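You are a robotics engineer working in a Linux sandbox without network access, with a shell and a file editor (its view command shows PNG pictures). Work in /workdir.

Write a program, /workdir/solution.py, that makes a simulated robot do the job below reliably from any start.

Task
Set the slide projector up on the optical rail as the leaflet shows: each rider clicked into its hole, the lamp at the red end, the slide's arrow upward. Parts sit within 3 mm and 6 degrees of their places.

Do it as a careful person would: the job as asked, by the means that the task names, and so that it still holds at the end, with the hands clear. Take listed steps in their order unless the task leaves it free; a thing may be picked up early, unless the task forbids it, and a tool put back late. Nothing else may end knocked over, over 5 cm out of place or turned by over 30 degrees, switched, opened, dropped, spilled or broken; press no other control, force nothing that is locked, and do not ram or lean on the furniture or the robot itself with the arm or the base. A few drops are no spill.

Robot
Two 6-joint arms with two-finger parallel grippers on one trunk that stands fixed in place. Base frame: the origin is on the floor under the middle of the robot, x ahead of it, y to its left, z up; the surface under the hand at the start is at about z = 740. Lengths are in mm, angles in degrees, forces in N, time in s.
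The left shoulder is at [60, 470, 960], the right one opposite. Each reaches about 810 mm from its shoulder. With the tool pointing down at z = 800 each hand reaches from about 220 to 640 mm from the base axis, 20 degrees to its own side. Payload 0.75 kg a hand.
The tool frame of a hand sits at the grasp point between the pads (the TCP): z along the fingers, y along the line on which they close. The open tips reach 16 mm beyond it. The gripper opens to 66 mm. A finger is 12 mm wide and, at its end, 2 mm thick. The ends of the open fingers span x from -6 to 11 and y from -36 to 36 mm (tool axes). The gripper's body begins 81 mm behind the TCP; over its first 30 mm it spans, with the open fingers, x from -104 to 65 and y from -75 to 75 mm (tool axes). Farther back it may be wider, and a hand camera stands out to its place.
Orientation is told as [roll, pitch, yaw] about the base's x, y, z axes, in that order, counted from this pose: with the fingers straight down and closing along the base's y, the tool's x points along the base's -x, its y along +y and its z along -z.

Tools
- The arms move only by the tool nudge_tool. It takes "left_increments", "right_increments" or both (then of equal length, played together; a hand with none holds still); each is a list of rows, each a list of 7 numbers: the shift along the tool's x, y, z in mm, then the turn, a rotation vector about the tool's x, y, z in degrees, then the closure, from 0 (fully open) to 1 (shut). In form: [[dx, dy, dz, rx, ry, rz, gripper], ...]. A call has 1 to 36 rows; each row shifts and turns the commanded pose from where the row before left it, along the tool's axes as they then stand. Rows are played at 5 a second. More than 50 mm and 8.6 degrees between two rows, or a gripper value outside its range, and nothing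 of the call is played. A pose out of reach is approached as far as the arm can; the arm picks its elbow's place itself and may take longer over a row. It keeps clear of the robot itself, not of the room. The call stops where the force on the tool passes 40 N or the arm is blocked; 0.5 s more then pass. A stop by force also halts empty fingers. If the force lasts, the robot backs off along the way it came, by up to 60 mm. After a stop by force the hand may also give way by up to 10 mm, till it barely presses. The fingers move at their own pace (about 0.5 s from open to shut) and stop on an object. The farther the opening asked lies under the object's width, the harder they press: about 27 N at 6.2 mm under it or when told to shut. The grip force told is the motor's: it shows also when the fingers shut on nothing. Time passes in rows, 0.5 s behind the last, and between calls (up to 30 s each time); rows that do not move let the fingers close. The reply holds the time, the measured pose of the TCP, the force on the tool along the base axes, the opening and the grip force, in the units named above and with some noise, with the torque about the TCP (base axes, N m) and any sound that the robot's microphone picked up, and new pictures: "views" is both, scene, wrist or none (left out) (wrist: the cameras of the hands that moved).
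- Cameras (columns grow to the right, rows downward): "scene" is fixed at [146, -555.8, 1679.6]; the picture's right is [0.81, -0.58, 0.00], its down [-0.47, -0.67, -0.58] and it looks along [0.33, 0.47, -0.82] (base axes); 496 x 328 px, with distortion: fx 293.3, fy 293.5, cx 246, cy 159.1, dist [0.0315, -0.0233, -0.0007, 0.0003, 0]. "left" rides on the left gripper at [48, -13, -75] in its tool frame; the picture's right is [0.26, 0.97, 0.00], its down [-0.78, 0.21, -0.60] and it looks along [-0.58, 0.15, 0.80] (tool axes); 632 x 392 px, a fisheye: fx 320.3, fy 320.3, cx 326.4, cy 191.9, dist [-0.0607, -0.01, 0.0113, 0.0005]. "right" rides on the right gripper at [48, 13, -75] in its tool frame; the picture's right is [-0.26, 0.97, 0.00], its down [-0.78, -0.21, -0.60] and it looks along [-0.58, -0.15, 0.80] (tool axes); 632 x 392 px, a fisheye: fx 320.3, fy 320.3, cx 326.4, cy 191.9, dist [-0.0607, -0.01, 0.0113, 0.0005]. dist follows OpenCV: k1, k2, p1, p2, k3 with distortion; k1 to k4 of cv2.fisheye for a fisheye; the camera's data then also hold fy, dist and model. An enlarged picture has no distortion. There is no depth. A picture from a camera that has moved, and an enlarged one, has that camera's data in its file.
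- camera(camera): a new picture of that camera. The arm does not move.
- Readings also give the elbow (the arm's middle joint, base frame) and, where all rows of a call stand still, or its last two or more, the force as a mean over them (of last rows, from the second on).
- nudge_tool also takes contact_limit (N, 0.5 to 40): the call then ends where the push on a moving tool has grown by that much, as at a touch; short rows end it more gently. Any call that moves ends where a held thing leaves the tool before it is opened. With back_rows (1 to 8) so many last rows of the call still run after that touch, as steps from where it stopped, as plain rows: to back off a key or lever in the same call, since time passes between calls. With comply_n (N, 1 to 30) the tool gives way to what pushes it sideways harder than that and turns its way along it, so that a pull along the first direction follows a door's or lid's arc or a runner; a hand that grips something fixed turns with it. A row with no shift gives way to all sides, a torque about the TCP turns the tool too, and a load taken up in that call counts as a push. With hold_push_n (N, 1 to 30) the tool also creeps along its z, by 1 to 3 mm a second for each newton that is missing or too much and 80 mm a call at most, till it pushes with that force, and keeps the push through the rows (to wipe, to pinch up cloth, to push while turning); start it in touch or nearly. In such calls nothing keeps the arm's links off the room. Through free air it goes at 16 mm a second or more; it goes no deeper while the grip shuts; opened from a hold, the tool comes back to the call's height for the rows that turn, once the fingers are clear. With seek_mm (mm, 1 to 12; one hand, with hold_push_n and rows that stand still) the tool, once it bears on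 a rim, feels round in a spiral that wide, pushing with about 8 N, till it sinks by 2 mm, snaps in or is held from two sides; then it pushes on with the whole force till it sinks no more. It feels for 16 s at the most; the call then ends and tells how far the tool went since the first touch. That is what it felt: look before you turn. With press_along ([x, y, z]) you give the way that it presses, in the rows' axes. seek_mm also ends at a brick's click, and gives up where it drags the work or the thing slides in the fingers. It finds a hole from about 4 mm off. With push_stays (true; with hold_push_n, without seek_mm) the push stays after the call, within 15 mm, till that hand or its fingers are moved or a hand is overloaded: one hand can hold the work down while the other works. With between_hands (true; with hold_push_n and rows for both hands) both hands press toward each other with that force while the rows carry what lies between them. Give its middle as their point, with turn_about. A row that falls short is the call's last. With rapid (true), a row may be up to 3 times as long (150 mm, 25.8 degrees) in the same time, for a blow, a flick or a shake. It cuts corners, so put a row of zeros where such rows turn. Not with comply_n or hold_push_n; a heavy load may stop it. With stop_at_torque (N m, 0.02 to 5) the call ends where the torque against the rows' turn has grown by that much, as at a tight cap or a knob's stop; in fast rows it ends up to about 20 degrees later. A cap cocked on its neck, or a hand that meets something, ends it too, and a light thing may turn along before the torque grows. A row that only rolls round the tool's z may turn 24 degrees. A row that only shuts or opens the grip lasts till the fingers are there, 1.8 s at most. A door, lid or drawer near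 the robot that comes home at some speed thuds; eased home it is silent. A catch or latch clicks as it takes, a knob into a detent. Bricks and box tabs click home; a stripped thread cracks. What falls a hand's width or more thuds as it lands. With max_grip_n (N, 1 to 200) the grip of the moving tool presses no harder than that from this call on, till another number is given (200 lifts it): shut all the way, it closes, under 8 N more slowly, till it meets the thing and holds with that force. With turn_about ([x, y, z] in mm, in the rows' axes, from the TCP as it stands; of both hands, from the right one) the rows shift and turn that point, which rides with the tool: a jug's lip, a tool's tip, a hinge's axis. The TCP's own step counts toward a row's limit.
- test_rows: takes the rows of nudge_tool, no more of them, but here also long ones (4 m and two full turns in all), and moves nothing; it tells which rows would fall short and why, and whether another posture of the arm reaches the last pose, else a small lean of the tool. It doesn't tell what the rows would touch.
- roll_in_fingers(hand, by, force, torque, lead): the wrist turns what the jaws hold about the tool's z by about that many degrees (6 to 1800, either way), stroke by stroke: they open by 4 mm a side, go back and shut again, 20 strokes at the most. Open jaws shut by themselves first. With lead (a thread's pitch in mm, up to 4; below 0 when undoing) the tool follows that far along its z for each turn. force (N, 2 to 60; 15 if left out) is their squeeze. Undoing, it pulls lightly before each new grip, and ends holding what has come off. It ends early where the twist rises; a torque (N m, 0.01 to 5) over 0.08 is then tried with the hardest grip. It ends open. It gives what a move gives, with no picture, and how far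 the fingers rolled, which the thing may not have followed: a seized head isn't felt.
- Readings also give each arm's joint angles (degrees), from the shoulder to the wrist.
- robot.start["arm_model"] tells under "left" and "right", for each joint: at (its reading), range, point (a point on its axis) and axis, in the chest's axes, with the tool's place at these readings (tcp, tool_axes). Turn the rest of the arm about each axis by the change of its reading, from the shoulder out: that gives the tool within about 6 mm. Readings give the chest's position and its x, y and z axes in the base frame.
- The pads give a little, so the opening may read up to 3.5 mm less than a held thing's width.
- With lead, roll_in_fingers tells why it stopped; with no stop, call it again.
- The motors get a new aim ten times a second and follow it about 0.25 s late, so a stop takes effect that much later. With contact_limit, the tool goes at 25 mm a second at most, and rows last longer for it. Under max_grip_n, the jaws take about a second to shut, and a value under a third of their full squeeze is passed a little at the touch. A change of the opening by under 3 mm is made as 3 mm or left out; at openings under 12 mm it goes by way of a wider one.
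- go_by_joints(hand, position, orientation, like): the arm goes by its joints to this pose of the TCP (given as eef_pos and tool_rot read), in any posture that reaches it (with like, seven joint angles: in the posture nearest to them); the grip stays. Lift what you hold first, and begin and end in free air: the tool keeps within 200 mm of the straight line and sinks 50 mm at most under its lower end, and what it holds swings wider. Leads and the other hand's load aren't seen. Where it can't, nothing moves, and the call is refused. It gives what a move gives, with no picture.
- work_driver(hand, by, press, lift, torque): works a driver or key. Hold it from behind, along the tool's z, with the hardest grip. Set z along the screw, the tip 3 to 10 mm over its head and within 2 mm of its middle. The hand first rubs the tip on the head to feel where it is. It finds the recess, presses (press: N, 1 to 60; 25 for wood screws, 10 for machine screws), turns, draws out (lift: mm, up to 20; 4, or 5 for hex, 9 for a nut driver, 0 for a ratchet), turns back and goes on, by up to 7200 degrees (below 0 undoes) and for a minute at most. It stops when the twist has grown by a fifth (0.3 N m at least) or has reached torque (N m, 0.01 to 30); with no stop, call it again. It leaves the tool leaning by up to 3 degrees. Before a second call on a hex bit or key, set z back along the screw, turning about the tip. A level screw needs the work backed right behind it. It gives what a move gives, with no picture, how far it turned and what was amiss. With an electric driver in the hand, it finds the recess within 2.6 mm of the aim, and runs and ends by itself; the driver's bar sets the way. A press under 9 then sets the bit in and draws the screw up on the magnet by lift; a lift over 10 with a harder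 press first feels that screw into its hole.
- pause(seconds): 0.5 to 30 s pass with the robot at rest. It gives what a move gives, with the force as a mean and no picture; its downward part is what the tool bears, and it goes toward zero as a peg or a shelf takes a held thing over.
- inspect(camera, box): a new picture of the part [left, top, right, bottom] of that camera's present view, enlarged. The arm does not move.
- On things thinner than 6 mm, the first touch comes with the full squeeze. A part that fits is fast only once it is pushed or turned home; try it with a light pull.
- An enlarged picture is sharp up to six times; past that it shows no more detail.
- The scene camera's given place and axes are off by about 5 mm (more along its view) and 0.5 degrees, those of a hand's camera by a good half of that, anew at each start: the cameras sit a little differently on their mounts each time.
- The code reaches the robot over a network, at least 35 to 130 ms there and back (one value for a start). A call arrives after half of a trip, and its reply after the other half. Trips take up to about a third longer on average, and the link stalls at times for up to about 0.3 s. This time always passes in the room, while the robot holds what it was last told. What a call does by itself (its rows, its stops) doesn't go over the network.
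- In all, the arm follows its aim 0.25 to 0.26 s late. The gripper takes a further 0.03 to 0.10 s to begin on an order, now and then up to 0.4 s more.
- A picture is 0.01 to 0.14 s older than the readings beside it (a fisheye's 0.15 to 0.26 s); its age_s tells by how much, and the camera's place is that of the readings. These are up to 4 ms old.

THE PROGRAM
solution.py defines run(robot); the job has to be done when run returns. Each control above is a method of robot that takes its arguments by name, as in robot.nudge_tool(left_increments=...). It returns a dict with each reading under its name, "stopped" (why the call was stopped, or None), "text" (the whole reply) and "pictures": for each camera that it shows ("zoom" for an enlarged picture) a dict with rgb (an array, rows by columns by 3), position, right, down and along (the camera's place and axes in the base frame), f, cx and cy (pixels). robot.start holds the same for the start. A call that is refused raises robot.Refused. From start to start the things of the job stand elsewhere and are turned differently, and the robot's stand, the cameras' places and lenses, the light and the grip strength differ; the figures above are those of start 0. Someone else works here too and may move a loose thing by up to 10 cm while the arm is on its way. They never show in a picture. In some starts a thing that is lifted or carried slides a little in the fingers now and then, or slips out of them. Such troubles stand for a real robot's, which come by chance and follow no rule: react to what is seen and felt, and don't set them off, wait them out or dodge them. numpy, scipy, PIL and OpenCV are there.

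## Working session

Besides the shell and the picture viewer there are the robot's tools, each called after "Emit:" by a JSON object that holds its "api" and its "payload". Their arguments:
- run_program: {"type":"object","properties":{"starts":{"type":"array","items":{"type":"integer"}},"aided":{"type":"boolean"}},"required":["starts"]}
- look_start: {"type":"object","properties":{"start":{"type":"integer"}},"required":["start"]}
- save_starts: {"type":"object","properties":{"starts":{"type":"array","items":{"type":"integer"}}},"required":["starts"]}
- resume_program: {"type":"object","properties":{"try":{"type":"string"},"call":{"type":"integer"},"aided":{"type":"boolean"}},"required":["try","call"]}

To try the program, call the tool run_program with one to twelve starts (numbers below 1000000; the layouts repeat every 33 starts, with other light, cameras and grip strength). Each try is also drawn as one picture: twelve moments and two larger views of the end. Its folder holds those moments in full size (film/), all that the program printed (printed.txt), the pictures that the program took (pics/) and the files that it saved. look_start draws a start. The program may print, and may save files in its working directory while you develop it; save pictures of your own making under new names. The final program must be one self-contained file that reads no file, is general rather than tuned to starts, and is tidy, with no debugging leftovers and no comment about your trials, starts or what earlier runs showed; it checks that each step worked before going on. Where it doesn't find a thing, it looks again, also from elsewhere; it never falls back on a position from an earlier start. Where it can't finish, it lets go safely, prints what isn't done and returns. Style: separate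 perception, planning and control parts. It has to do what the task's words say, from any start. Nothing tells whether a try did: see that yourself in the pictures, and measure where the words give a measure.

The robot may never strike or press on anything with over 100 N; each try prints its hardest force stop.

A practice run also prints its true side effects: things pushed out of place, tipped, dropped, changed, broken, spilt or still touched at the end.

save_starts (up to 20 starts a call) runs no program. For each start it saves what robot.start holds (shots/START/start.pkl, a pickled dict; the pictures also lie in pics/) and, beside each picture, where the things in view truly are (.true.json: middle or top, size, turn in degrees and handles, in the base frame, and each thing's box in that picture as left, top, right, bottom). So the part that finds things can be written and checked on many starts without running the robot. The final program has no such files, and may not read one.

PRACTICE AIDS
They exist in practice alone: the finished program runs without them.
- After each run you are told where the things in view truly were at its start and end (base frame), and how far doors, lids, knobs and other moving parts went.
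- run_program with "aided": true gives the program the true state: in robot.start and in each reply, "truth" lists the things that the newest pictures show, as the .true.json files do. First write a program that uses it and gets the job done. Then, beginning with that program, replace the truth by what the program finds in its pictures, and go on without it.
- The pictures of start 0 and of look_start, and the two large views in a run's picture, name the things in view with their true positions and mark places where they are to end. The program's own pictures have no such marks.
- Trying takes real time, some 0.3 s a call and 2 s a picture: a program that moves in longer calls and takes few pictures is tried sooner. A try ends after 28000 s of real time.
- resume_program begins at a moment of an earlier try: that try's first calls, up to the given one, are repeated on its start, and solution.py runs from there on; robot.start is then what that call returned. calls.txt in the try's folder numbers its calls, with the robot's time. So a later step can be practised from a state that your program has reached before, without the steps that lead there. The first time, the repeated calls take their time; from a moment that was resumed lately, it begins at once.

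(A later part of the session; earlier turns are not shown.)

View /workdir/runs/034_start251/film.png

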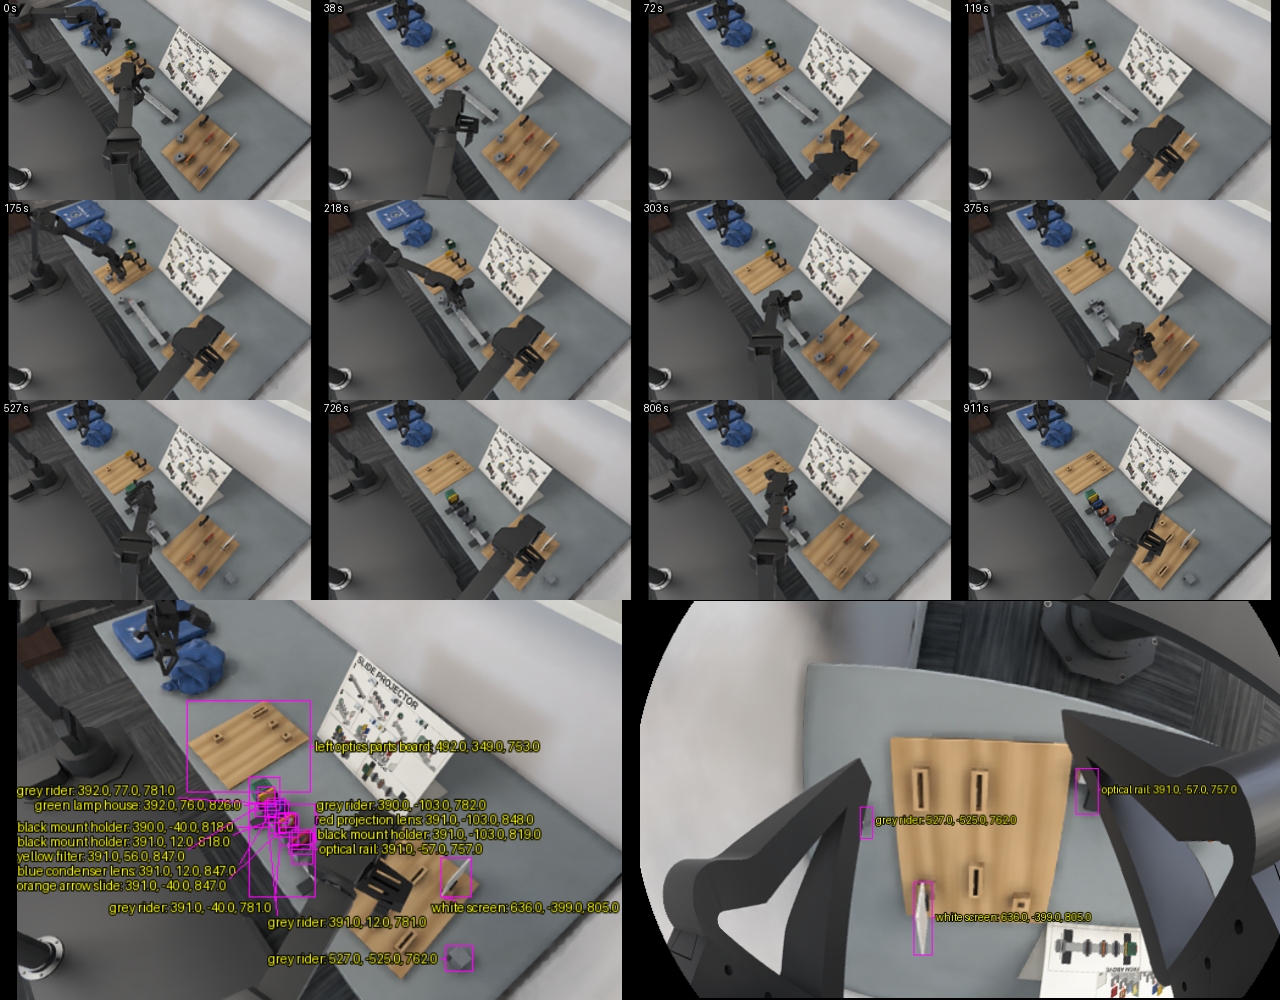

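```bash
cd /workdir; sed -n 296,445p runs/034_start251/dbg.txt | cut -c1-200 | grep -v " inch \| travel "; echo ...;  sed -n 975,994p runs/034_start251/dbg.txt | cut -c1-200
```

```text
[ 221  308s r 364] plan rider [ 407.3 -313.7  768.5]  0.5 right pinch 0 slant 15 q [ 30  29 106 -15  55 138] -> rider at station 4  right pinch 0 slant 15 q [ 52  48  66  -9  78 145]
[ 223  313s r 367]       fingers 48 -> 47.6
[ 225  314s r 369]     match #225 rider sup 0.95 n 78 col 0.45 [ 0.2 -0.2  0.4 -0.1 -0.4 -0. ]
[ 231  320s r 375]       fingers 0 -> 30.9
[ 231  320s r 375]   gripped 30.9 pad [-0.8 -0.7 24.4]
[ 234  324s r 379]     STOP stopped in row 2 (right hand): the held thing left the tool; the commanded pose is now the ('right', [29.2, 32.4, 0.0, 92.5, -2.6, 49.7, -2.7], [478.8, -244.0, 810.5], [0.1
[ 235  324s r 379] TROUBLE the right arm fell short of its aim: stopped in row 2 (right hand): the held thing left the tool; the commanded pose is now the measured one
[ 237  327s r 381]       fingers 8 -> 8.2
[ 240  333s r 385]       fingers 66 -> 66.0
[ 242  334s r 386]   recognise #242 rider 0.88 [ 467.5 -240.1  768.3] tilt 0
[ 242  334s r 386]     match #242 rider sup 0.93 n 97 col 0.47 [-7.9 -6.1  2.2  2.1 -0.   0.3]
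[ 242  334s r 386] PUT rider [ 467.5 -240.1  768.3] tilt 0
[ 242  334s r 386] plan rider [ 467.5 -240.1  768.3]  0.1 right pinch 1 slant 8 q [29 33 97  1 42 -4] -> rider at station 4  right pinch 1 slant 8 q [50 38 86 -7 52 55]
[ 242  334s r 387] plan rider [ 407.3 -313.7  768.5]  0.5 right pinch 0 slant 15 q [ 30  29 106 -15  55 138] -> rider at station 4  right pinch 0 slant 15 q [ 52  48  66  -9  78 145]
[ 244  338s r 389]       fingers 48 -> 47.9
[ 246  339s r 390]     match #246 rider sup 0.95 n 78 col 0.45 [-0.2  0.4  0.1  0.   0.  -0.2]
[ 252  346s r 394]       fingers 0 -> 30.9
[ 252  346s r 394]   gripped 30.9 pad [-0.6  0.1 25.8]
[ 256  348s r 398]     match #256 rider sup 0.84 n 65 col 0.61 [-0.5  0.2 -0.1  0.1 -0.2  0. ]
[ 256  348s r 398]     match #256 rider sup 0.85 n 65 col 0.61 [-0.5  0.3  5.9  0.1 -0.1  0. ]
[ 256  348s r 398]     match #256 rider sup 0.57 n 60 col 0.69 [-2.6 -1.5  4.9  1.8 -0.9  0.5]
[ 256  348s r 398] plan rider [ 468.4 -241.   794.3] held 0.1 right pinch 1 slant 6 q [29 31 95  0 48 -3] -> rider at station 4  right pinch 1 slant 7 q [50 38 85 -7 53 55]
[ 257  351s r 400]     STOP stopped in row 6 (right hand): the held thing left the tool; the commanded pose is now the ('right', [38.4, 30.6, 0.0, 89.2, -5.5, 55.6, 20.5], [446.7, -183.7, 840.3], [-2.
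[ 258  352s r 400] TROUBLE the right arm fell short of its aim: stopped in row 6 (right hand): the held thing left the tool; the commanded pose is now the measured one
[ 260  354s r 402]       fingers 8 -> 8.2
[ 263  361s r 406]       fingers 66 -> 65.6
[ 265  362s r 408]   recognise #265 rider 0.80 [ 494.9 -178.5  760.2] tilt 90
[ 265  362s r 408]     match #265 rider sup 0.43 n 73 col 0.26 [-15.9  -0.3 -12.4 -10.1 -17.  -13.4]
[ 265  362s r 408] PUT rider [ 494.9 -178.5  760.2] tilt 90
[ 265  362s r 409] plan rider [ 494.9 -178.5  760.2]  6.8 right pinch 1 slant 15 q [ 38  57  53 -10  81 141] -> [ 528.  -500.   760.2] HALT right pinch 1 slant 15 q [ -13   41   86   17   57 -113]
[ 265  362s r 409] plan rider [ 407.3 -313.7  768.5]  0.5 right pinch 0 slant 15 q [ 30  29 106 -15  55 138] -> rider at station 4  right pinch 0 slant 15 q [ 52  48  66  -9  78 145]
[ 267  371s r 414]       fingers 60 -> 59.8
[ 269  372s r 416]     match #269 rider sup 0.96 n 80 col 0.62 [-0.8 -0.5  0.2  0.3  0.5  0.1]
[ 275  378s r 420]       fingers 0 -> 43.5
[ 275  378s r 420]   gripped 43.5 pad [-0.7  0.5 25.7]
[ 279  381s r 424]     match #279 rider sup 0.82 n 66 col 0.82 [ 0.2  0.4  0.1  0.1 -0.7 -0.2]
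[ 279  381s r 424]     match #279 rider sup 0.81 n 66 col 0.82 [ 0.1  0.4  6.1  0.1 -0.7 -0.2]
[ 279  381s r 424]     match #279 rider sup 0.49 n 70 col 0.81 [-3.4  0.   4.1  0.5 -3.9 -0.5]
[ 279  381s r 424] plan rider [ 407.4 -314.1  794.7] held 0.2 right pinch 0 slant 17 q [ 31  27 104 -14  61 136] -> rider at station 4  right pinch 0 slant 16 q [ 52  49  65 -10  79 145]
[ 281  384s r 428]     match #281 rider sup 0.95 n 64 col 0.59 [ 0.1  0.2 -0.2 -0.1 -0.2 -0.1]
[ 281  384s r 428]     match #281 rider sup 0.95 n 64 col 0.59 [ 0.1  0.2  5.7 -0.1 -0.3 -0.1]
[ 281  384s r 429]     match #281 rider sup 0.93 n 65 col 0.59 [ 0.1  0.2 11.6 -0.  -0.2 -0.3]
[ 281  384s r 429]     match #281 assembly sup 0.88 n 33  [-0.3 -0.4  0.9 -0.  -0.1 -0.2]
[ 283  386s r 431]     match #283 rider sup 0.95 n 67 col 0.57 [-0.  -0.2  0.3 -0.   0.1  0.2]
[ 283  386s r 431]     match #283 rider sup 0.94 n 67 col 0.57 [-0.  -0.2  6.2 -0.   0.1  0.1]
[ 283  386s r 431]     match #283 rider sup 0.52 n 69 col 0.58 [-2.5 -0.3  7.1  0.5 -1.5 -0.1]
[ 283  386s r 431]     match #283 assembly sup 0.98 n 47  [ 0.6  0.3  0.4 -0.1  0.   0.2]
[ 291  393s r 440]       lean 9 [ 390.2 -100.8  768.4] F [2.8 1.7 4. ]
[ 291  393s r 440]   offer IN [-0.2 -1.   6.9] F [2.8 1.7 4. ] spot [-0.3 -1.6  8.7]
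[ 292  394s r 441]       lean 13 [ 390.4 -100.7  767.8] F [-0.2 -0.3  7.5]
[ 293  395s r 443]       lean 22 [ 390.5 -100.5  765.4] F [ 3.2  3.  17.1]
[ 294  396s r 444]     heard: snap
[ 294  396s r 444]       lean 29 [ 390.4 -100.7  761.9] F [ 4.3  3.4 21.2]
[ 295  397s r 446]       lean 29 [ 390.4 -100.6  761.9] F [-0.4 -1.6 25.7]
[ 296  399s r 449]       lean 2 [ 390.2 -100.5  761.7] F [-2.5 -2.5  0.5]
[ 296  399s r 449]   home True [-0.2 -0.7  0.2] F [-2.5 -2.5  0.5]
[ 297  400s r 450]       fingers 60 -> 60.5
[ 299  402s r 451]     match #299 assembly sup 0.91 n 85  [-0.2  0.1  1.3  0.  -0.2 -0.1]
[ 299  402s r 452]     match #299 rider sup 0.93 n 78 col 0.54 [-0.  -0.   0.7  0.8 -0.9 -0.6]
[ 299  402s r 452] SEATED rider at station 4 gap 0.0 clicked lean [0.7 0.8]
[ 299  402s r 453] plan rider [ 494.9 -178.5  760.2]  5.2 right pinch 1 slant 15 q [ 38  57  53 -10  81 141] -> [ 528.  -500.   760.2] HALT right pinch 1 slant 15 q [ -13   41   86   17   57 -113]
[ 301  406s r 455]       fingers 48 -> 48.6
[ 303  408s r 457]     match #303 rider sup 0.89 n 78 col 0.45 [ 0.5 -2.1 -1.2 -0.9 -0.  -0.1]
[ 309  414s r 461]       fingers 0 -> 30.9
[ 309  414s r 461]   gripped 30.9 pad [ 0.1 -1.  27.5]
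[ 313  416s r 464]     match #313 rider sup 0.85 n 59 col 0.43 [ 0.1  0.4 -0.   0.5  0.1 -0.2]
[ 313  416s r 465]     match #313 rider sup 0.85 n 59 col 0.44 [ 0.1 -5.6 -0.3  0.5  0.2 -0.2]
[ 313  416s r 465]     match #313 rider sup 0.52 n 62 col 0.45 [ 0.2 -1.1 -6.4  5.4 -0.1 -0.5]
[ 313  416s r 467] plan rider [ 495.5 -180.8  787.5] held 5.2 right pinch 1 slant 18 q [ 38  58  47 -10  90 140] -> [ 528.  -500.   760.2] HALT right pinch 1 slant 16 q [ -13   41   87   18   57 -114]
[ 316  428s r 477]     match #316 rider sup 0.90 n 62 col 0.41 [-0.   2.7 -0.4  2.4 -0.   0.3]
[ 316  428s r 477]     match #316 rider sup 0.90 n 62 col 0.41 [ 0.  -3.3 -0.4  2.4  0.   0.3]
[ 316  428s r 477]     match #316 rider sup 0.60 n 62 col 0.42 [-0.1  0.6 -5.8  6.8  0.2  0.2]
[ 321  433s r 482]       fingers 48 -> 47.9
[ 322  435s r 484] plan rider [ 528.3 -521.7  762.5]  2.7 right pinch 1 slant 45 q [ -24   51   77   42   77 -133] -> rider at station 5  right pinch 1 slant -45 q [ 57  27 126 -92  36 -40]
[ 323  437s r 485]     STOP stopped in row 5 (right hand): the arm was blocked; the commanded pose is now the measured ('right', [-16.6, 37.0, 0.0, 81.3, 19.3, 70.3, -117.2], [525.9, -543.5, 833.3], [
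[ 324  438s r 486] TROUBLE the right arm fell short of its aim: stopped in row 5 (right hand): the arm was blocked; the commanded pose is now the measured one
[ 324  438s r 486] plan rider [ 528.3 -521.7  762.5]  3.7 right pinch 1 slant 45 q [ -24   51   77   42   77 -133] -> rider at station 5  right pinch 1 slant -45 q [ 57  27 126 -92  36 -40]
[ 325  440s r 487]     STOP stopped in row 5 (right hand): the arm was blocked (forearm on something outside); the com ('right', [-16.3, 39.4, 0.0, 78.7, 23.2, 74.7, -120.3], [527.1, -527.4, 832.3], [
[ 326  440s r 488] TROUBLE the right arm fell short of its aim: stopped in row 5 (right hand): the arm was blocked (forearm on something outside); the commanded pose is now the measured one
[ 326  440s r 488] plan rider [ 528.3 -521.7  762.5]  4.7 right pinch 1 slant 45 q [ -24   51   77   42   77 -133] -> rider at station 5  right pinch 1 slant -45 q [ 57  27 126 -92  36 -40]
[ 327  442s r 489]     STOP stopped in row 5 (right hand): the arm was blocked (forearm on something outside); the com ('right', [-16.1, 40.8, 0.0, 76.9, 25.6, 77.9, -122.4], [527.1, -516.9, 833.6], [
[ 328  443s r 490] TROUBLE the right arm fell short of its aim: stopped in row 5 (right hand): the arm was blocked (forearm on something outside); the commanded pose is now the measured one
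[ 328  443s r 490] plan rider [ 528.3 -521.7  762.5]  5.7 right pinch 1 slant 45 q [ -24   51   77   42   77 -133] -> rider at station 5  right pinch 1 slant -45 q [ 57  27 126 -92  36 -40]
[ 329  444s r 491]     STOP stopped in row 5 (right hand): the arm was blocked (forearm on something outside); the com ('right', [-15.9, 42.4, 0.0, 74.8, 27.8, 80.2, -123.6], [530.9, -508.8, 833.8], [
[ 330  445s r 492] TROUBLE the right arm fell short of its aim: stopped in row 5 (right hand): the arm was blocked (forearm on something outside); the commanded pose is now the measured one
[ 330  445s r 492] plan rider [ 528.3 -521.7  762.5]  6.7 right pinch 1 slant 45 q [ -24   51   77   42   77 -133] -> rider at station 5  right pinch 1 slant -45 q [ 57  27 126 -92  36 -40]
[ 331  447s r 493]     STOP stopped in row 8 (right hand): the arm was blocked (forearm on something outside); the com ('right', [-15.5, 45.9, 0.0, 71.4, 34.6, 85.7, -127.6], [534.8, -485.1, 835.7], [
[ 332  448s r 494] TROUBLE the right arm fell short of its aim: stopped in row 8 (right hand): the arm was blocked (forearm on something outside); the commanded pose is now the measured one
[ 332  448s r 494] plan rider [ 528.3 -521.7  762.5]  7.7 right pinch 1 slant 45 q [ -24   51   77   42   77 -133] -> rider at station 5  right pinch 1 slant -45 q [ 57  27 126 -92  36 -40]
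...
[ 659  873s r1000]       travel [-2.8 -1.9  2.2] 0.5
[ 660  873s r1001]     match #660 assembly sup 0.82 n 213  [-1.2  1.6  0.9 -0.5 -0.6 -1. ]
[ 660  873s r1001]   column 2 lean [-0.6  0.5] sup 0.82
[ 660  873s r1001]     match #660 holder sup 0.86 n 100 col 0.92 [-0.1 -0.3 -0.3 -0.1 -0.1 -0. ]
[ 660  873s r1001]     match #660 blue lens sup 0.94 n 61 col 0.76 [ 0.2 -0.   0.4 -0.3 -0.1 -0. ]
[ 660  873s r1001]   audit ('rider', '', '') ('holder', '', '') ('blue lens', '', '')
[ 661  876s r1002]       travel [-0.9 -3.7 -2.1] 0.6
[ 662  876s r1003]     match #662 assembly sup 0.75 n 192  [-1.2  2.  -0.3 -0.8 -0.3 -0.7]
[ 662  876s r1003]   column 1 lean [-0.3  0.8] sup 0.75
[ 662  876s r1003]     match #662 lamp sup 0.76 n 108 col 0.92 [ 0.   0.1  0.6  0.6  0.1 -0.1]
[ 662  876s r1004]     match #662 yellow filter sup 0.91 n 46 col 0.49 [-0.3  0.3  0.6 -0.9  0.8 -0.2]
[ 662  876s r1004]   audit ('rider', '', '') ('lamp', '', '') ('yellow filter', '', '')
[ 662  876s r1005] plan rider [ 528.3 -521.7  762.5]  10.9 right pinch 1 slant 45 q [ -24   51   77   42   77 -133] -> rider at station 5  right pinch 1 slant -45 q [ 29  58  59  21 103  27]
[ 663  882s r1008]       travel [ 1.8 -1.9  0.2] 0.5
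[ 664  886s r1011]     STOP stopped in row 19 (right hand): the arm was blocked; the commanded pose is now the measure ('right', [-16.0, 38.1, 0.0, 74.8, 26.6, 91.0, -99.7], [503.5, -504.4, 879.5], [2
[ 665  887s r1011] TROUBLE the right arm fell short of its aim: stopped in row 19 (right hand): the arm was blocked; the commanded pose is now the measured one
[ 665  887s r1013] plan rider [ 528.3 -521.7  762.5]  11.9 right pinch 1 slant 45 q [ -24   51   77   42   77 -133] -> rider at station 5  right pinch 1 slant -45 q [ 29  58  59  21 103  27]
[ 666  890s r1014]     STOP stopped in row 5 (right hand): the arm was blocked; the commanded pose is now the measured ('right', [-16.0, 39.8, 0.0, 74.6, 27.6, 89.9, -104.8], [506.6, -501.4, 867.3], [
[ 667  891s r1015] TROUBLE the right arm fell short of its aim: stopped in row 5 (right hand): the arm was blocked; the commanded pose is now the measured one
[ 667  891s r1017] plan rider [ 528.3 -521.7  762.5]  12.9 right pinch 1 slant 45 q [ -24   51   77   42   77 -133] -> rider at station 5  right pinch 1 slant -45 q [ 29  58  59  21 103  27]
```

```bash
cd /workdir; cat src/15_gripper.py; cat src/50_plan.py
```

```text
# The gripper. A finger's corners are (x, distance outward from its pad, z) in the tool frame.
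FULL_OPENING = 66.0
PAD, FINGERTIP = np.array([[3.3, 0, 12], [3.3, 0, 16]])
FINGER_HULLS = (
    np.array([(8.1, 0, 16), (-1.5, 0, 16), (8.1, 2.4, 16), (-1.5, 2.4, 16),
              (18.9, 5, -36), (18.9, 23.6, -36), (-28.5, 7.3, -60), (-28.5, 30, -60)]),
    np.array([(x, y, z) for x, z in ((19, -36), (25, -44), (26, -53), (20, -70), (-30, -70)) for y in (6, 31)]),
)


def finger_points(points, side, opening):
    return (np.asarray(points, float) + [0, opening / 2, 0]) * [1, side, 1]


def finger_outline(opening):
    """The straight edges of both fingers that a hand camera sees against the background."""
    edges = [((6, 0, 16), (0, 0, 16), 8), ((-3, 0.35, 11.8), (-25, 6.35, -50), 15),
             ((8.5, 3.25, 14), (16.65, 19.1, -25), 11)]
    return Shape([], [line(*finger_points([start, end], side, opening), -EZ, count)
                      for start, end, count in edges for side in (-1, 1)])


def finger_skin(depths, opening, count, margin=0.0):
    """Points on the inner and outer faces of both fingers, at these distances from their tips."""
    points = [(x, y, 16 - depth) for depth in depths for y in (0.096 * depth, min(2.4 + 0.41 * depth, 31))
              for x in np.linspace(-1.5 - 0.355 * depth - margin, 8.1 + 0.22 * depth + margin, count)]
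    return np.vstack([finger_points(points, side, opening) for side in (-1, 1)])


def gripper_skin(opening):
    """Points all over the fingers, the gripper's body and the wrist."""
    body = [(x, y, -81) for x in np.linspace(-104, 65, 8) for y in np.linspace(-75, 75, 7)]
    rear = [(x, y, -125) for x in (-104, -20, 65) for y in (-75, 0, 75)]
    wrist = [(x, y, -215) for x in (-45, 45) for y in (-45, 45)]
    return np.vstack([finger_skin((0, 8, 17, 27, 40, 55, 70), opening, 3), body, rear, wrist])


def opening_for(width):
    return min(width + 16, FULL_OPENING)
# =============================================================================
# Planning: grasps, routes, stops on the way, and the rail's place
# =============================================================================

FINE = Grid(2.0)
STAND_OFF = 45.0
HOVER = 15.0
HARDEST = 45.0


class Obstacles:
    """Height maps of the scene, grown by several margins."""

    MARGINS = ((2, 0.3), (6, 2), (12, 5), (18, 12), (26, 20))
    TRUNK = np.select([length(abs(FINE.places) - (60, 470)) < 105, FINE.places[..., 0] < 178], [935, 832]).astype("f4")

    def __init__(self, scene, without=None):
        ground = scene.ground
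        heights = np.maximum(GROUND.at(ground.heights, FINE.places), self.TRUNK)
        boxes = [box for shape, frame in scene.solids(without, with_lost=True) for box in apply(frame, shape.corners)]
        for box in sorted(boxes, key=lambda box: box[:, 2].max()):
            FINE.paint(heights, box, box[:, 2].max())
        self.layers = np.dstack([cv2.dilate(heights, FINE.disc(radius)) + rise for radius, rise in self.MARGINS])
        self.unknown = ground.table + np.minimum(1.5 * depth_in(ground.strange), 260)
        self.table = ground.table

    def cost(self, frames, opening):
        """For each tool pose: 0 in the clear, more near things, infinite where the gripper would touch them."""
        skin = gripper_skin(opening)
        tiers = 2 * (skin[:, 2:] < -15) + np.arange(3)
        costs = []
        for batch in np.array_split(frames, len(frames) // 2000 + 1):
            points = skin @ batch[:, :3, :3].swapaxes(1, 2) + batch[:, None, :3, 3]
            tops = np.take_along_axis(FINE.at(self.layers, points), tiers[None], 2)
            depths = (tops - points[..., 2:]).max(1)
            doubt = np.maximum((GROUND.at(self.unknown, points) - points[..., 2]).max(1), 0) / 20
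            costs.append(np.where(depths[:, 0] > 0, np.inf, np.clip(depths[:, 1:] / 4, 0, 1) @ [1.2, 0.4] + doubt))
        return np.concatenate(costs)

    def lift(self, points):
        """How far these points must rise to pass safely over everything."""
        tops = np.maximum(FINE.at(self.layers, points)[:, -1], GROUND.at(self.unknown, points))
        return max((np.maximum(tops + 12, self.table + 62) - points[:, 2]).max(), 0)


def nearest_arm(arms, place):
    return min(arms, key=lambda arm: length(place[:2] - arm.links.shoulder[:2]))


def route(arm, obstacles, end, skin):
    """Tool poses that lead to the end pose, with these points of the tool above all obstacles."""
    links = arm.links
    first, last = links.solve(arm.pose), links.solve(end)
    frames = links.forward(np.linspace(first, last, 2 + int((abs(last - first) / [3, 4, 5, 7, 7, 7]).max())))
    heights = np.array([frame[2, 3] + obstacles.lift(apply(frame, skin)) for frame in frames])
    frames[:, 2, 3] = np.minimum(np.maximum.accumulate(heights), np.maximum.accumulate(heights[::-1])[::-1])
    return [*links.pulled_in(frames), end]


def viewpoint(arm, obstacles, target, bearing, tilt, distance):
    """A tool pose from which the camera sees the target, about from this side and at this slant."""
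    mount, outward = arm.eye.mount[:3, 3], heading(target - arm.links.shoulder)
    frames, costs = [], []
    for way, slant, aside in itertools.product(range(-90, 91, 15), range(-10, 41, 10), (15, 25, 35, 45)):
        rotation = turn(EZ * (outward + way)) @ turn(-EY * slant) @ DOWN
        ray = turn(unit(np.cross(mount, EZ)) * aside) @ EZ
        frames.append(pose(rotation, target - rotation @ (mount + distance * ray)))
        costs.append(((way - bearing) / 25) ** 2 + ((slant - tilt) / 12) ** 2 + ((aside - 22) / 18) ** 2
                     + max(slant + aside - 60, 0) + max(target[2] + 150 - frames[-1][2, 3], 0))
    frames = np.array(frames)
    costs += np.minimum(arm.links.strain(frames) + (3 * obstacles.cost(frames, FULL_OPENING) if obstacles else 0), 1e3)
    return arm.links.pulled_in(frames[costs.argmin()])


def tool_pose(across, along, point, contact):
    """The pose of a tool that closes across and points along these directions, with its contact at the point."""
    return pose(np.column_stack([np.cross(across, along), across, along]), point) @ shift(*-np.array(contact))


@cache
def grasps(shape, pinch):
    """The tool poses (part's frame) at which only the pads touch the part."""
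    tips = finger_skin([0], opening_for(pinch.width) - 4, 4, 1.5)
    openings = (pinch.width + 1, opening_for(pinch.width))
    skin = np.vstack([finger_skin(range(0, 64, 4), opening, 7, 1.5) for opening in openings]
                     + [tips - EZ * back for back in range(-1, 60, 4)])
    frames = [tool_pose(across, turn(pinch.axis * angle) @ np.roll(pinch.axis, 1), pinch.point, PAD)
              for across in (pinch.axis, -pinch.axis) for angle in np.arange(0, 360, 7.5)]
    return [frame for frame in frames if shape.distance(apply(frame, skin)).min() > 0]


class Hold:
    """A way to hold or press a part: the arm, the pinch, and the poses of the tool and the leading foot on the part."""

    def __init__(self, part, arm, pinch, grasp):
        self.part, self.arm, self.pinch, self.grasp, self.width = part, arm, pinch, grasp, pinch.width
        self.foot = spin()

    @property
    def cost(self):
        return self.pinch.cost + self.part.setbacks[self.arm, self.pinch]


class Stop:
    """A pose at which a part can be let go, on the table or twisted so in a seat, and the price of halting there."""

    def __init__(self, frame, price, seat=None, twist=None):
        self.frame, self.price, self.seat, self.twist = frame, price, seat, twist


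def holds_of(part, arms):
    return [Hold(part, arm, pinch, grasp) for arm in arms for pinch in part.kind.pinches
            for grasp in grasps(part.kind.shape, pinch)]


def hold_costs(holds, frames, obstacles):
    """For each pose of the part and each hold, how hard it is to take or leave the part there."""
    columns = []
    for (arm, pinch), group in itertools.groupby(holds, key=lambda hold: (hold.arm, hold.pinch)):
        group = list(group)
        tools = np.array(frames)[:, None] @ np.array([hold.grasp for hold in group])
        slant = angle_between(tools[..., :3, 2], -EZ)
        costs = np.where(slant < 95, (slant / 50) ** 4 + (tools[..., 2, 0] + 0.25) ** 2, np.inf)
        opening, shut = opening_for(pinch.width), pinch.width - 2
        for term in (lambda frames: arm.links.strain(frames) / 2,
                     lambda frames: arm.links.strain(shift(z=group[0].part.kind.entry + 15) @ frames) / 2,
                     lambda frames: np.maximum(obstacles.cost(frames, opening), obstacles.cost(frames, shut)),
                     lambda frames: obstacles.cost(frames @ shift(z=-0.6 * STAND_OFF), opening) / 3):
            live = costs < 15
            costs[live] += term(tools[live])
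            costs[~live] = np.inf
        columns.append(costs)
    return np.hstack(columns)


def stop_costs(holds, stops, obstacles, rise=0):
    """The hold costs for letting go this far above these stops. The hand's camera has to see a seat under the part."""
    costs = rise / 2 + hold_costs(holds, [shift(z=rise) @ stop.frame for stop in stops], obstacles)
    backs = np.linalg.inv([hold.grasp @ hold.arm.eye.mount for hold in holds])
    for row, stop in zip(costs, stops):
        if stop.seat:
            mouth = (inverse(stop.twist) @ shift(z=-HOVER - 10))[:, 3]
            margin = holds[0].arm.eye.lens.project(backs[:, :3] @ mouth)[:, 1]
            row += np.where(margin < 5, np.inf, np.maximum(40 - margin, 0) / 20)
    return costs


def seat_stops(scene, part):
    """The poses in free seats at which the part keeps clear of its neighbours."""
    stops = [Stop(scene.rail.frame @ seat.frame @ twist, 4, seat, twist) for seat, twist in scene.openings(part)]
    fellows = [other for other in scene.mounted(part) if other.kind.entry == part.kind.entry]
    return [stop for stop in stops if all(
        other.kind.shape.distance(apply(inverse(other.frame) @ stop.frame, part.kind.shape.skin[0])).min() > 4
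        for other in fellows)]


def table_stops(scene, part, arms, keep_clear=None):
    """Poses at which the part can lie on free, level spots within easy reach."""
    ground, shape = scene.ground, part.kind.shape
    free = ground.top & (ground.strange == 0) & (ground.plain | (ground.boards == 0))
    free &= clear_of(box for other, frame in scene.solids(part) for box in apply(frame, other.corners)) > 0
    if keep_clear is not None:
        free &= ~keep_clear
    room = np.minimum(depth_in(free), 10 + depth_in(ground.boards) + depth_in(ground.boards == 0))
    cramp = np.maximum(shape.radius + 30 - room, 0) + np.where(room < 0.8 * shape.radius + 8, np.inf, 0)
    cramp += np.maximum(110 - depth_in(ground.top), 0)
    stretches = [abs(length(GROUND.places - arm.links.shoulder[:2]) - 470) / 5 for arm in arms]
    stops = []
    for stretch in 2 * [np.maximum(*stretches), *stretches]:
        cell = np.unravel_index((cramp + stretch).argmin(), GROUND.size)
        if np.isfinite(cramp[cell]):
            for side, yaw in itertools.product(part.kind.sides, range(0, 360, 30)):
                frame = lay(shape, turn(EZ * yaw) @ face_down(side), GROUND.places[cell], ground.heights[cell])
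                stops.append(Stop(frame, 7 if part.kind.fixture and side[2] else 2.5))
            cramp[length(GROUND.places - GROUND.places[cell]) < 70] = np.inf
    return stops


class Leg:
    """One carry of a part, and the cost of the whole way that it begins."""

    def __init__(self, cost, hold, stop):
        self.cost, self.hold, self.stop = cost, hold, stop


def plan_carry(scene, part, arms, goals, held=None):
    """The first leg of the cheapest way to one of the goals, by stops at which the grasp is changed."""
    if not goals:
        return Leg(np.inf, held, None)
    obstacles, holds = Obstacles(scene, part), holds_of(part, arms)
    hold_prices = np.array([hold.cost for hold in holds])
    first_holds = [held] if held else holds
    taking = np.zeros(1) if held else hold_prices + hold_costs(holds, [part.frame], obstacles)[0]
    stops, costs = goals, stop_costs(holds, goals, obstacles)
    to_go = np.array([angle_apart(part.frame, goal.frame) / 180 for goal in goals])
    to_go *= 1.5 if part.kind.fixture else 0.2

    def best_leg():
        leaving = np.min([stop_costs([held], stops, obstacles, rise) for rise in (0, 3, 6)], 0) if held else costs
        totals = taking + leaving + to_go[:, None]
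        row, column = np.unravel_index(totals.argmin(), totals.shape)
        return Leg(totals[row, column], first_holds[column], stops[row])

    leg = best_leg()
    if leg.cost > taking.min() + (costs + hold_prices + to_go[:, None]).min() + 2.5:
        halts = table_stops(scene, part, arms) + ([] if part.kind is RIDER else seat_stops(scene, part))
        stops, costs = goals + halts, np.vstack([costs, stop_costs(holds, halts, obstacles)])
        to_go = np.r_[to_go, np.full(len(halts), np.inf)]
        prices = np.array([stop.price for stop in stops])
        for _ in range(4):
            to_go = np.minimum(to_go, prices + (costs + hold_prices + (costs + to_go[:, None]).min(0)).min(1))
        leg = best_leg()
    return leg


def find_blocker(scene, part, arms, goals):
    """A loose part that has to go before this one can be taken to its goals, if there is one."""
    cleared = copy.copy(scene)
    others = (other for other in scene.loose() if other is not part)
    for other in sorted(others, key=lambda other: length(other.middle - part.middle))[:3]:
        cleared.parts = [kept for kept in cleared.parts if kept is not other]
        if plan_carry(cleared, part, arms, goals).cost <= HARDEST:
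            return other
    return None


def plan_press(scene, part, arms):
    """The easiest way to set the fingertips on the crown of a part that is in its seat.

    A rider that is down but leans is pressed on its high side, though not so far out that the rail could tip.
    """
    crown, holds = part.kind.crown, []
    if part.kind is RIDER and part.leans and part.gap < 2.5:
        high, hole = unit((EZ - part.up) @ scene.rail.frame[:3, :3] * [1, 1, 0]), part.seat.hole[:3, 3]
        crown = Pinch(np.cross(EZ, high), np.clip(hole + crown.point + 12 * high, -149, 149) - hole, 12)
    edge = 4.8 if part.kind in (RIDER, LAMP) else 1.5
    for arm, across, slant in itertools.product(arms, (crown.axis, -crown.axis), (-22, -11, 0, 11, 22)):
        stance = tool_pose(across, turn(across * slant) @ -EZ, crown.point, FINGERTIP + np.sign(slant) * edge * EX)
        holds.append(Hold(part, arm, crown, inverse(part.twist) @ stance))
    costs = hold_costs(holds, [part.frame], Obstacles(scene, part))[0]
    strains = [hold.arm.links.strain(part.frame @ hold.grasp) for hold in holds]
    return holds[np.argmin(np.minimum(costs, 20) + np.minimum(strains, 50))]


def next_probe(misses):
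    """Where to aim next in a seat's mouth, given the spots at which the part did not go in (nan: says nothing)."""
    spots = np.stack(np.meshgrid(*2 * [np.linspace(-4, 4, 33)]), -1)
    odds = np.exp(-0.5 * (length(spots) / 1.3) ** 2)
    for miss in misses:
        odds *= 1 - 0.85 / (1 + (np.nanmax(abs(spots - miss), axis=-1) / 1.2) ** 6)
    return spots.reshape(-1, 2)[cv2.GaussianBlur(odds, (0, 0), 3.5).argmax()]
```

```bash
cd /workdir; cat src/30_ground.py; cat src/70_scout.py
```

```text
class Grid:
    """Square cells over the part of the table that the arms can get near."""

    LOW, HIGH = np.array([100.0, -860.0]), np.array([940.0, 860.0])

    def __init__(self, cell):
        self.cell = cell
        self.places = np.stack(np.meshgrid(*map(np.arange, self.LOW, self.HIGH, (cell, cell)), indexing="ij"), -1)
        self.size = np.array(self.places.shape[:2])

    def points(self, height):
        return np.dstack([self.places, np.full(self.size, height)])

    def at(self, image, points):
        spots = np.clip(np.rint((np.asarray(points)[..., :2] - self.LOW) / self.cell), 0, self.size - 1).astype(int)
        return image[spots[..., 0], spots[..., 1]]

    def paint(self, image, points, value):
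        """Fills the convex outline of these points."""
        spots = (np.reshape(points, (-1, np.shape(points)[-1]))[:, :2] - self.LOW)[:, ::-1] / self.cell
        cv2.fillConvexPoly(image, cv2.convexHull(np.rint(16 * spots).astype(np.int32)), float(value), shift=4)
        return image

    def disc(self, radius):
        span = np.arange(-int(radius / self.cell), int(radius / self.cell) + 1) * self.cell
        return (np.hypot(span, span[:, None]) <= radius).astype(np.uint8)


GROUND = Grid(4.0)


# Colours as log brightness, red over green and green over blue, counted from the table's: middle and tolerance.
COLOURS = {
    "table": ((-0.05, 0, 0), (0.35, 0.02, 0.03)),
    "wood": ((-0.1, 0.23, 0.33), (0.5, 0.1, 0.14)),
    "grey": ((-0.4, 0.05, 0), (0.5, 0.05, 0.08)),
    "black": ((-1.4, 0.05, 0), (0.7, 0.15, 0.2)),
    "white": ((0.25, 0.06, 0.045), (0.45, 0.04, 0.04)),
    "green": ((-0.9, -0.5, 0.17), (0.8, 0.35, 0.15)),
    "blue": ((-0.7, -0.25, -0.5), (0.5, 0.35, 0.3)),
    "yellow": ((-0.3, 0.27, 1.3), (0.7, 0.14, 0.65)),
    "orange": ((-0.4, 0.66, 0.85), (0.6, 0.22, 0.42)),
    "red": ((-0.6, 0.9, 0.1), (0.7, 0.5, 0.25)),
}


def likeness(colours, name):
    """Near 1 where the colours are of this name, near 0 elsewhere."""
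    middle, tolerance = COLOURS[name]
    squares = np.square((colours - middle) / tolerance)
    return 1 / (1 + dot(squares, np.square(squares)))


def table_colour(views, height):
    """The commonest nearly grey colour on the table in front of the robot."""
    points = GROUND.points(height)[::4, ::4]
    points = points[(abs(points[..., 0] - 500) < 220) & (abs(points[..., 1]) < 620)]
    samples = [view.sample(view.colours, apply(inverse(view.camera), points)) for view in views]
    colours = np.vstack([colours[seen & (abs(colours[:, 1:]).max(1) < 0.2) & (abs(colours[:, 0] - 5) < 0.45)]
                         for colours, seen in samples] + [views[0].eye.grey])
    near = length((colours[::len(colours) // 200 + 1, None] - colours) / [0.2, 0.025, 0.025]) < 1
    return np.median(colours[near[near.sum(1).argmax()]], axis=0)


def guess_rail(view, height):
    """Poses at which the picture shows two dark feet with a bright bar between them."""
    colours, seen = view.colours_at(GROUND.points(height + 12))
    evidence = np.where(seen, np.clip((-colours[..., 0] - 0.25) / 0.35, 0, 1), 0.25).astype(np.float32)
    span = np.arange(-44, 45) * GROUND.cell
    scores, yaws = [], np.arange(0, 180, 5)
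    for yaw in yaws:
        x, y = np.moveaxis(abs(np.dstack(np.meshgrid(span, span, indexing="ij")) @ turn(EZ * yaw)[:2, :2]), -1, 0)
        feet = (abs(x - 120) < 16) & (y > 20) & (y < 60)
        around = (x < 165) & (y < 85) & ((abs(x - 120) > 28) | (y > 70) | (y < 10))
        scores.append(cv2.filter2D(evidence, -1, feet / feet.sum() - 1.5 * around / around.sum()))
    best, guesses = np.max(scores, axis=0), []
    for _ in range(3):
        cell = np.unravel_index(best.argmax(), best.shape)
        yaw = yaws[np.argmax([score[cell] for score in scores])]
        guesses.append(pose(turn(EZ * yaw), (*GROUND.places[cell], height)))
        best[length(GROUND.places - GROUND.places[cell]) < 40] = -1
    return guesses


def outlines(mask):
    """The outlines of a mask's patches, the largest first, as places on the table."""
    contours = cv2.findContours(mask.astype(np.uint8), cv2.RETR_EXTERNAL, cv2.CHAIN_APPROX_SIMPLE)[0]
    return [GROUND.LOW + GROUND.cell * contour[:, 0, ::-1] for contour in sorted(contours, key=cv2.contourArea)[::-1]]


def opened(mask, width):
    """The mask without the details that are narrower than this."""
    kernel = np.ones((int(width / GROUND.cell) | 1,) * 2, np.uint8)
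    return cv2.morphologyEx(mask.astype(np.uint8), cv2.MORPH_OPEN, kernel)


def depth_in(mask):
    return GROUND.cell * cv2.distanceTransform(mask.astype(np.uint8), cv2.DIST_L2, 5)


def clear_of(boxes):
    """How far each cell lies from these boxes, seen from above."""
    free = np.ones(GROUND.size, np.uint8)
    for box in boxes:
        GROUND.paint(free, box, 0)
    return depth_in(free)


class Ground:
    """The table top as overviews show it: where it ends, its boards, and the large things that stand on it."""

    BOARD = 9.0

    def __init__(self, views, table):
        self.table = table
        points, layers = GROUND.points(table + 4), []
        for view in views:
            colours, seen = view.colours_at(points)
            steep = unit(view.camera[:3, 3] - points)[..., 2] > 0.5
            layers.append(np.ma.array(colours, mask=np.dstack([~(seen & steep)] * 3), dtype=np.float32))
        colours = np.ma.median(np.ma.stack(layers), axis=0).filled(-9)
        bare = opened(likeness(colours, "table") > 0.5, 12)
        self.top = GROUND.paint(np.zeros_like(bare), np.vstack(outlines(opened(bare, 50))), 1) > 0
        wood = (likeness(colours, "wood") > 0.5) & self.top
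        self.boards = np.zeros_like(bare)
        for outline in outlines(opened(wood, 12)):
            box = cv2.minAreaRect(outline.astype(np.float32))
            if min(box[1]) > 80:
                GROUND.paint(self.boards, cv2.boxPoints(box), 1)
        self.plain = (bare | wood) & self.top & (abs(colours[..., 0]) < 0.3)
        behind_edge = np.maximum.accumulate(self.top, axis=0) | ~self.top.any(0)
        self.strange = opened(behind_edge & (bare + self.boards == 0), 85)
        self.heights = (table + self.BOARD * self.boards).astype(np.float32)
class Mover:
    """Takes one arm at a time across the table, with the other one parked."""

    PARK = [12, -5, 92, 0, 108, 0]

    def __init__(self, arms, scene):
        self.arms, self.scene = arms, scene
        self.away = list(arms)
        self.hold = None

    def move(self, arm, frame, opening=FULL_OPENING):
        """Moves an arm to a pose. Empty fingers take the opening while they are high above everything."""
        for other in [other for other in self.away if other is not arm]:
            self.park(other)
        self.away = [arm]
        self.fly(arm, frame, opening)

    def park(self, arm):
        self.fly(arm, arm.links.forward(self.PARK), FULL_OPENING)
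        self.away = [other for other in self.away if other is not arm]

    def fly(self, arm, frame, opening):
        skin = gripper_skin(arm.opening)
        if self.scene.ground is None:
            frames = [frame]
        elif self.hold and self.hold.arm is arm:
            load = apply(inverse(self.hold.grasp), self.hold.part.kind.shape.corners)
            frames = route(arm, Obstacles(self.scene, self.hold.part), frame, np.vstack([skin, *load]))
        else:
            frames = route(arm, Obstacles(self.scene), frame, np.vstack([skin, gripper_skin(opening)]))
            if abs(arm.opening - opening) > 2:
                arm.travel(frames[:-1])
                arm.set_fingers(opening)
                frames = frames[-1:]
        arm.travel(frames, rest=1)


class Scout:
    """Moves the hand cameras about to find things."""

    LOOKOUTS = ((10, -22), (10, 3), (30, 0), (30, -22), (50, -15), (50, 5))
    OTHER_LOOKOUTS = ((18, 15), (18, -10), (40, -10), (40, 15), (58, -5))
    SIDES = ((25, 15), (-35, 20), (70, 5))

    def __init__(self, mover):
        self.mover, self.arms, self.scene = mover, mover.arms, mover.scene
        self.calibration = Calibration(self.arms)

    def look_round(self, arm, lookouts):
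        views = []
        for swivel, tilt in lookouts:
            self.mover.move(arm, arm.links.forward([swivel, -5, 92, 0, 93 - tilt, 0]))
            views.append(arm.eye.glance())
        return views

    def go_to_see(self, arm, target, bearing, tilt, distance):
        obstacles = self.scene.ground and Obstacles(self.scene, self.mover.hold and self.mover.hold.part)
        self.mover.move(arm, viewpoint(arm, obstacles, target, bearing, tilt, distance))

    def spot_rail(self, views, landmark):
        """The last of these overviews that shows the bare rail, with the fit."""
        for view in views[::-1]:
            for guess in guess_rail(view, self.calibration.table):
                guesses = [turned_like(guess, landmark.frame(0))] if landmark else [guess @ half for half in HALF_TURNS]
                fit = find_rail(view, RAIL_SHAPE, guesses, 2.5)
                if shows_rail(view, RAIL_SHAPE, fit) and (fit.count > 170 or colour_share(view, RAIL, fit.frame) > 0.1):
                    return view, fit
        return None

    def calibrate(self, arm, views, landmark=None):
        """Finds the arm's joint offsets from the rail, seen from several sides. Adds these views to the others."""
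        sighting = (self.spot_rail(views, landmark)
                    or self.spot_rail(self.look_round(arm, self.OTHER_LOOKOUTS), landmark))
        if sighting is None:
            raise Trouble("the rail was not found")
        view, fit = sighting
        calibration, landmark = self.calibration, landmark or Landmark(fit.frame, 0)
        calibration.add(view, landmark, fit)
        for bearing, tilt in ((60, 30), (0, 10), (-60, 30)):
            self.go_to_see(arm, landmark.frame(calibration.table)[:3, 3] + 17 * EZ, bearing, tilt, 300)
            views.append(arm.eye.glance())
            fit = find_rail(views[-1], RAIL_SHAPE, [landmark.frame(calibration.table)], 2)
            if shows_rail(views[-1], RAIL_SHAPE, fit):
                calibration.add(views[-1], landmark, fit)
        return landmark

    def survey(self):
        views, landmark = [], None
        for arm in self.arms:
            own = self.look_round(arm, self.LOOKOUTS)
            arm.eye.grey = table_colour(own, self.calibration.table)
            landmark = self.calibrate(arm, own, landmark)
            views += own
        frames = [landmark.frame(self.calibration.table) @ half for half in HALF_TURNS]
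        redness = [sum(colour_share(view, RAIL, frame) ** 2 for view in views) for frame in frames]
        if np.ptp(redness) < 0.1:
            raise Trouble("the rail's red end was not found")
        self.scene.ground = Ground(views, self.calibration.table)
        self.scene.place_rail(frames[np.argmax(redness)])
        self.find_lost(views, 3)

    def examine(self, kind, place, guesses=()):
        """Looks closely at a place, from several sides unless one look is plain. Notes a lost part that is there."""
        arm, scene = nearest_arm(self.arms, place), self.scene
        proof = 0
        for bearing, tilt in self.SIDES:
            self.go_to_see(arm, place, bearing, tilt, 270)
            view, others = arm.eye.study(place, kind.shape.radius + 35), scene.neighbours(place)
            found = [recognise(view, kind, place, floor, others) for floor in scene.floors(place)]
            for guess in guesses:
                fit = view.match(kind.shape, guess, [6, 6, 6, 6, 6, 6], others)
                found.append((belief(view, kind, fit, others) + proof, fit.frame))
            score, frame = max(((score * is_possible(kind.shape, frame, scene.ground.table, others), frame)
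                                for score, frame in found), key=lambda entry: entry[0])
            place, guesses = apply(frame, kind.shape.middle), [frame]
            if score < 0.45 or any(part.encloses(kind, frame) for part in scene.parts if not part.lost):
                return
            if score > CERTAIN:
                scene.discover(kind, heed_arrow(view, kind, frame))
                return
            proof = (CERTAIN - LIKELY) * (score > LIKELY)

    def find_lost(self, views, spare, near=None):
        """Examines the likeliest places for the lost parts, a few more of them than parts are lost."""
        scene, tried = self.scene, []
        for _ in range(1 + spare):
            leads = []
            for kind, count in Counter(part.kind for part in scene.parts if part.lost).items():
                places = (place for place in propose(views, kind, scene.ground, scene.solids(), near)
                          if all(other is not kind or length(spot[:2] - place[:2]) > 25 for other, spot in tried))
                leads += [(kind, place) for place in itertools.islice(places, count)]
            tried += leads
            side = next(iter(self.mover.away), self.arms[0]).side
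            for kind, place in sorted(leads, key=lambda lead: -side * lead[1][1]):
                self.examine(kind, place)

    def search_for(self, part):
        """Looks for a lost part: under where it was last, round about, in its own seat, and then all over."""
        scene, shape, views = self.scene, part.kind.shape, []
        if part.frame is not None:
            fallen = lay(shape, part.frame[:3, :3], part.middle, scene.floors(part.middle)[0])
            for guess in [*scene.seats_near(part, part.frame), fallen]:
                if part.lost:
                    self.examine(part.kind, apply(guess, shape.middle), [guess])
            place = apply(fallen, shape.middle)
            for bearing in (-40, 40) if part.lost else ():
                arm = nearest_arm(self.arms, place)
                self.go_to_see(arm, place, bearing, 0, 380)
                views.append(arm.eye.glance())
            if views:
                self.find_lost(views, 2, place)
        for seat in scene.seats:
            if part.lost and seat.kind is part.kind and scene.is_ready(seat) and not scene.occupant(seat):
                home = scene.rail.frame @ seat.frame
                self.examine(part.kind, apply(home, shape.middle), [home])
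        if part.lost:
            self.find_lost([view for arm in self.arms for view in self.look_round(arm, self.OTHER_LOOKOUTS)], 4)
        part.sought = True

    def measure_rail(self, view):
        """Notes the rail's place if this overview shows it, also if it has been moved a long way."""
        scene, last = self.scene, self.scene.rail.frame
        shape = scene.assembly(spin(), scene.mounted())
        nearby = [last @ spin(z=yaw) for yaw in (-8, 0, 8)]
        farther = [[turned_like(guess, last)] for guess in guess_rail(view, scene.ground.table)]
        for guesses in (nearby, *farther):
            fit = find_rail(view, shape, guesses, 1.5)
            if shows_rail(view, shape, fit):
                scene.place_rail(fit.frame)
                return

    def check_column(self, arm, parts):
        """Checks from beside the rail that the parts at one station are in their seats, and notes how they lean."""
        scene, corners = self.scene, np.vstack([part.corners for part in parts])
        doubted = [part for part in parts if not part.clicked]
        square = wrap(2 * (heading(scene.rail.frame[:3, 1]) - heading(parts[0].middle - arm.links.shoulder))) / 2
        for aside in (25, 55, -20):
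            if not doubted:
                return
            self.go_to_see(arm, corners.mean(0), square - np.sign(square) * aside, 20, 270)
            view = arm.eye.study(corners, 15)
            whole, offset = find_column(view, scene, parts[0].seat)
            frames = {part: offset @ part.frame if part in parts else part.frame for part in scene.mounted()}
            for part in list(doubted):
                others = [(other.kind.shape, frame) for other, frame in frames.items() if other is not part]
                fit = view.match(part.kind.shape, frames[part], spread_at(part.twist, [1, 1, 2, 1, 1, 1]), others)
                if belief(view, part.kind, fit, others) > PLAUSIBLE:
                    doubted.remove(part)
            if whole.support > PLAUSIBLE:
                [part for part in parts if part.kind is not FILTER][-1].up = whole.frame[:3, 2]
        for part in doubted:
            scene.lose(part)

    def audit(self):
        """Measures the rail's place anew with a free hand, and checks that all that was put on it is still there."""
        scene, hold = self.scene, self.mover.hold
        arms = sorted((arm for arm in self.arms if not (hold and hold.arm is arm)),
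                      key=lambda arm: arm not in self.mover.away)
        scene.rail.lost = True
        for arm, bearing in itertools.product(arms, (0, 40, -40)):
            if scene.rail.lost:
                self.go_to_see(arm, scene.rail.middle, bearing, 10, 360)
                self.measure_rail(arm.eye.glance())
        if scene.rail.lost:
            raise Trouble("the rail was not found")
        columns = filter(None, map(scene.column, range(len(HOLES))))
        for parts in sorted(columns, key=lambda parts: length(parts[0].middle - arms[0].links.shoulder)):
            self.check_column(nearest_arm(arms, parts[0].middle), parts)
```

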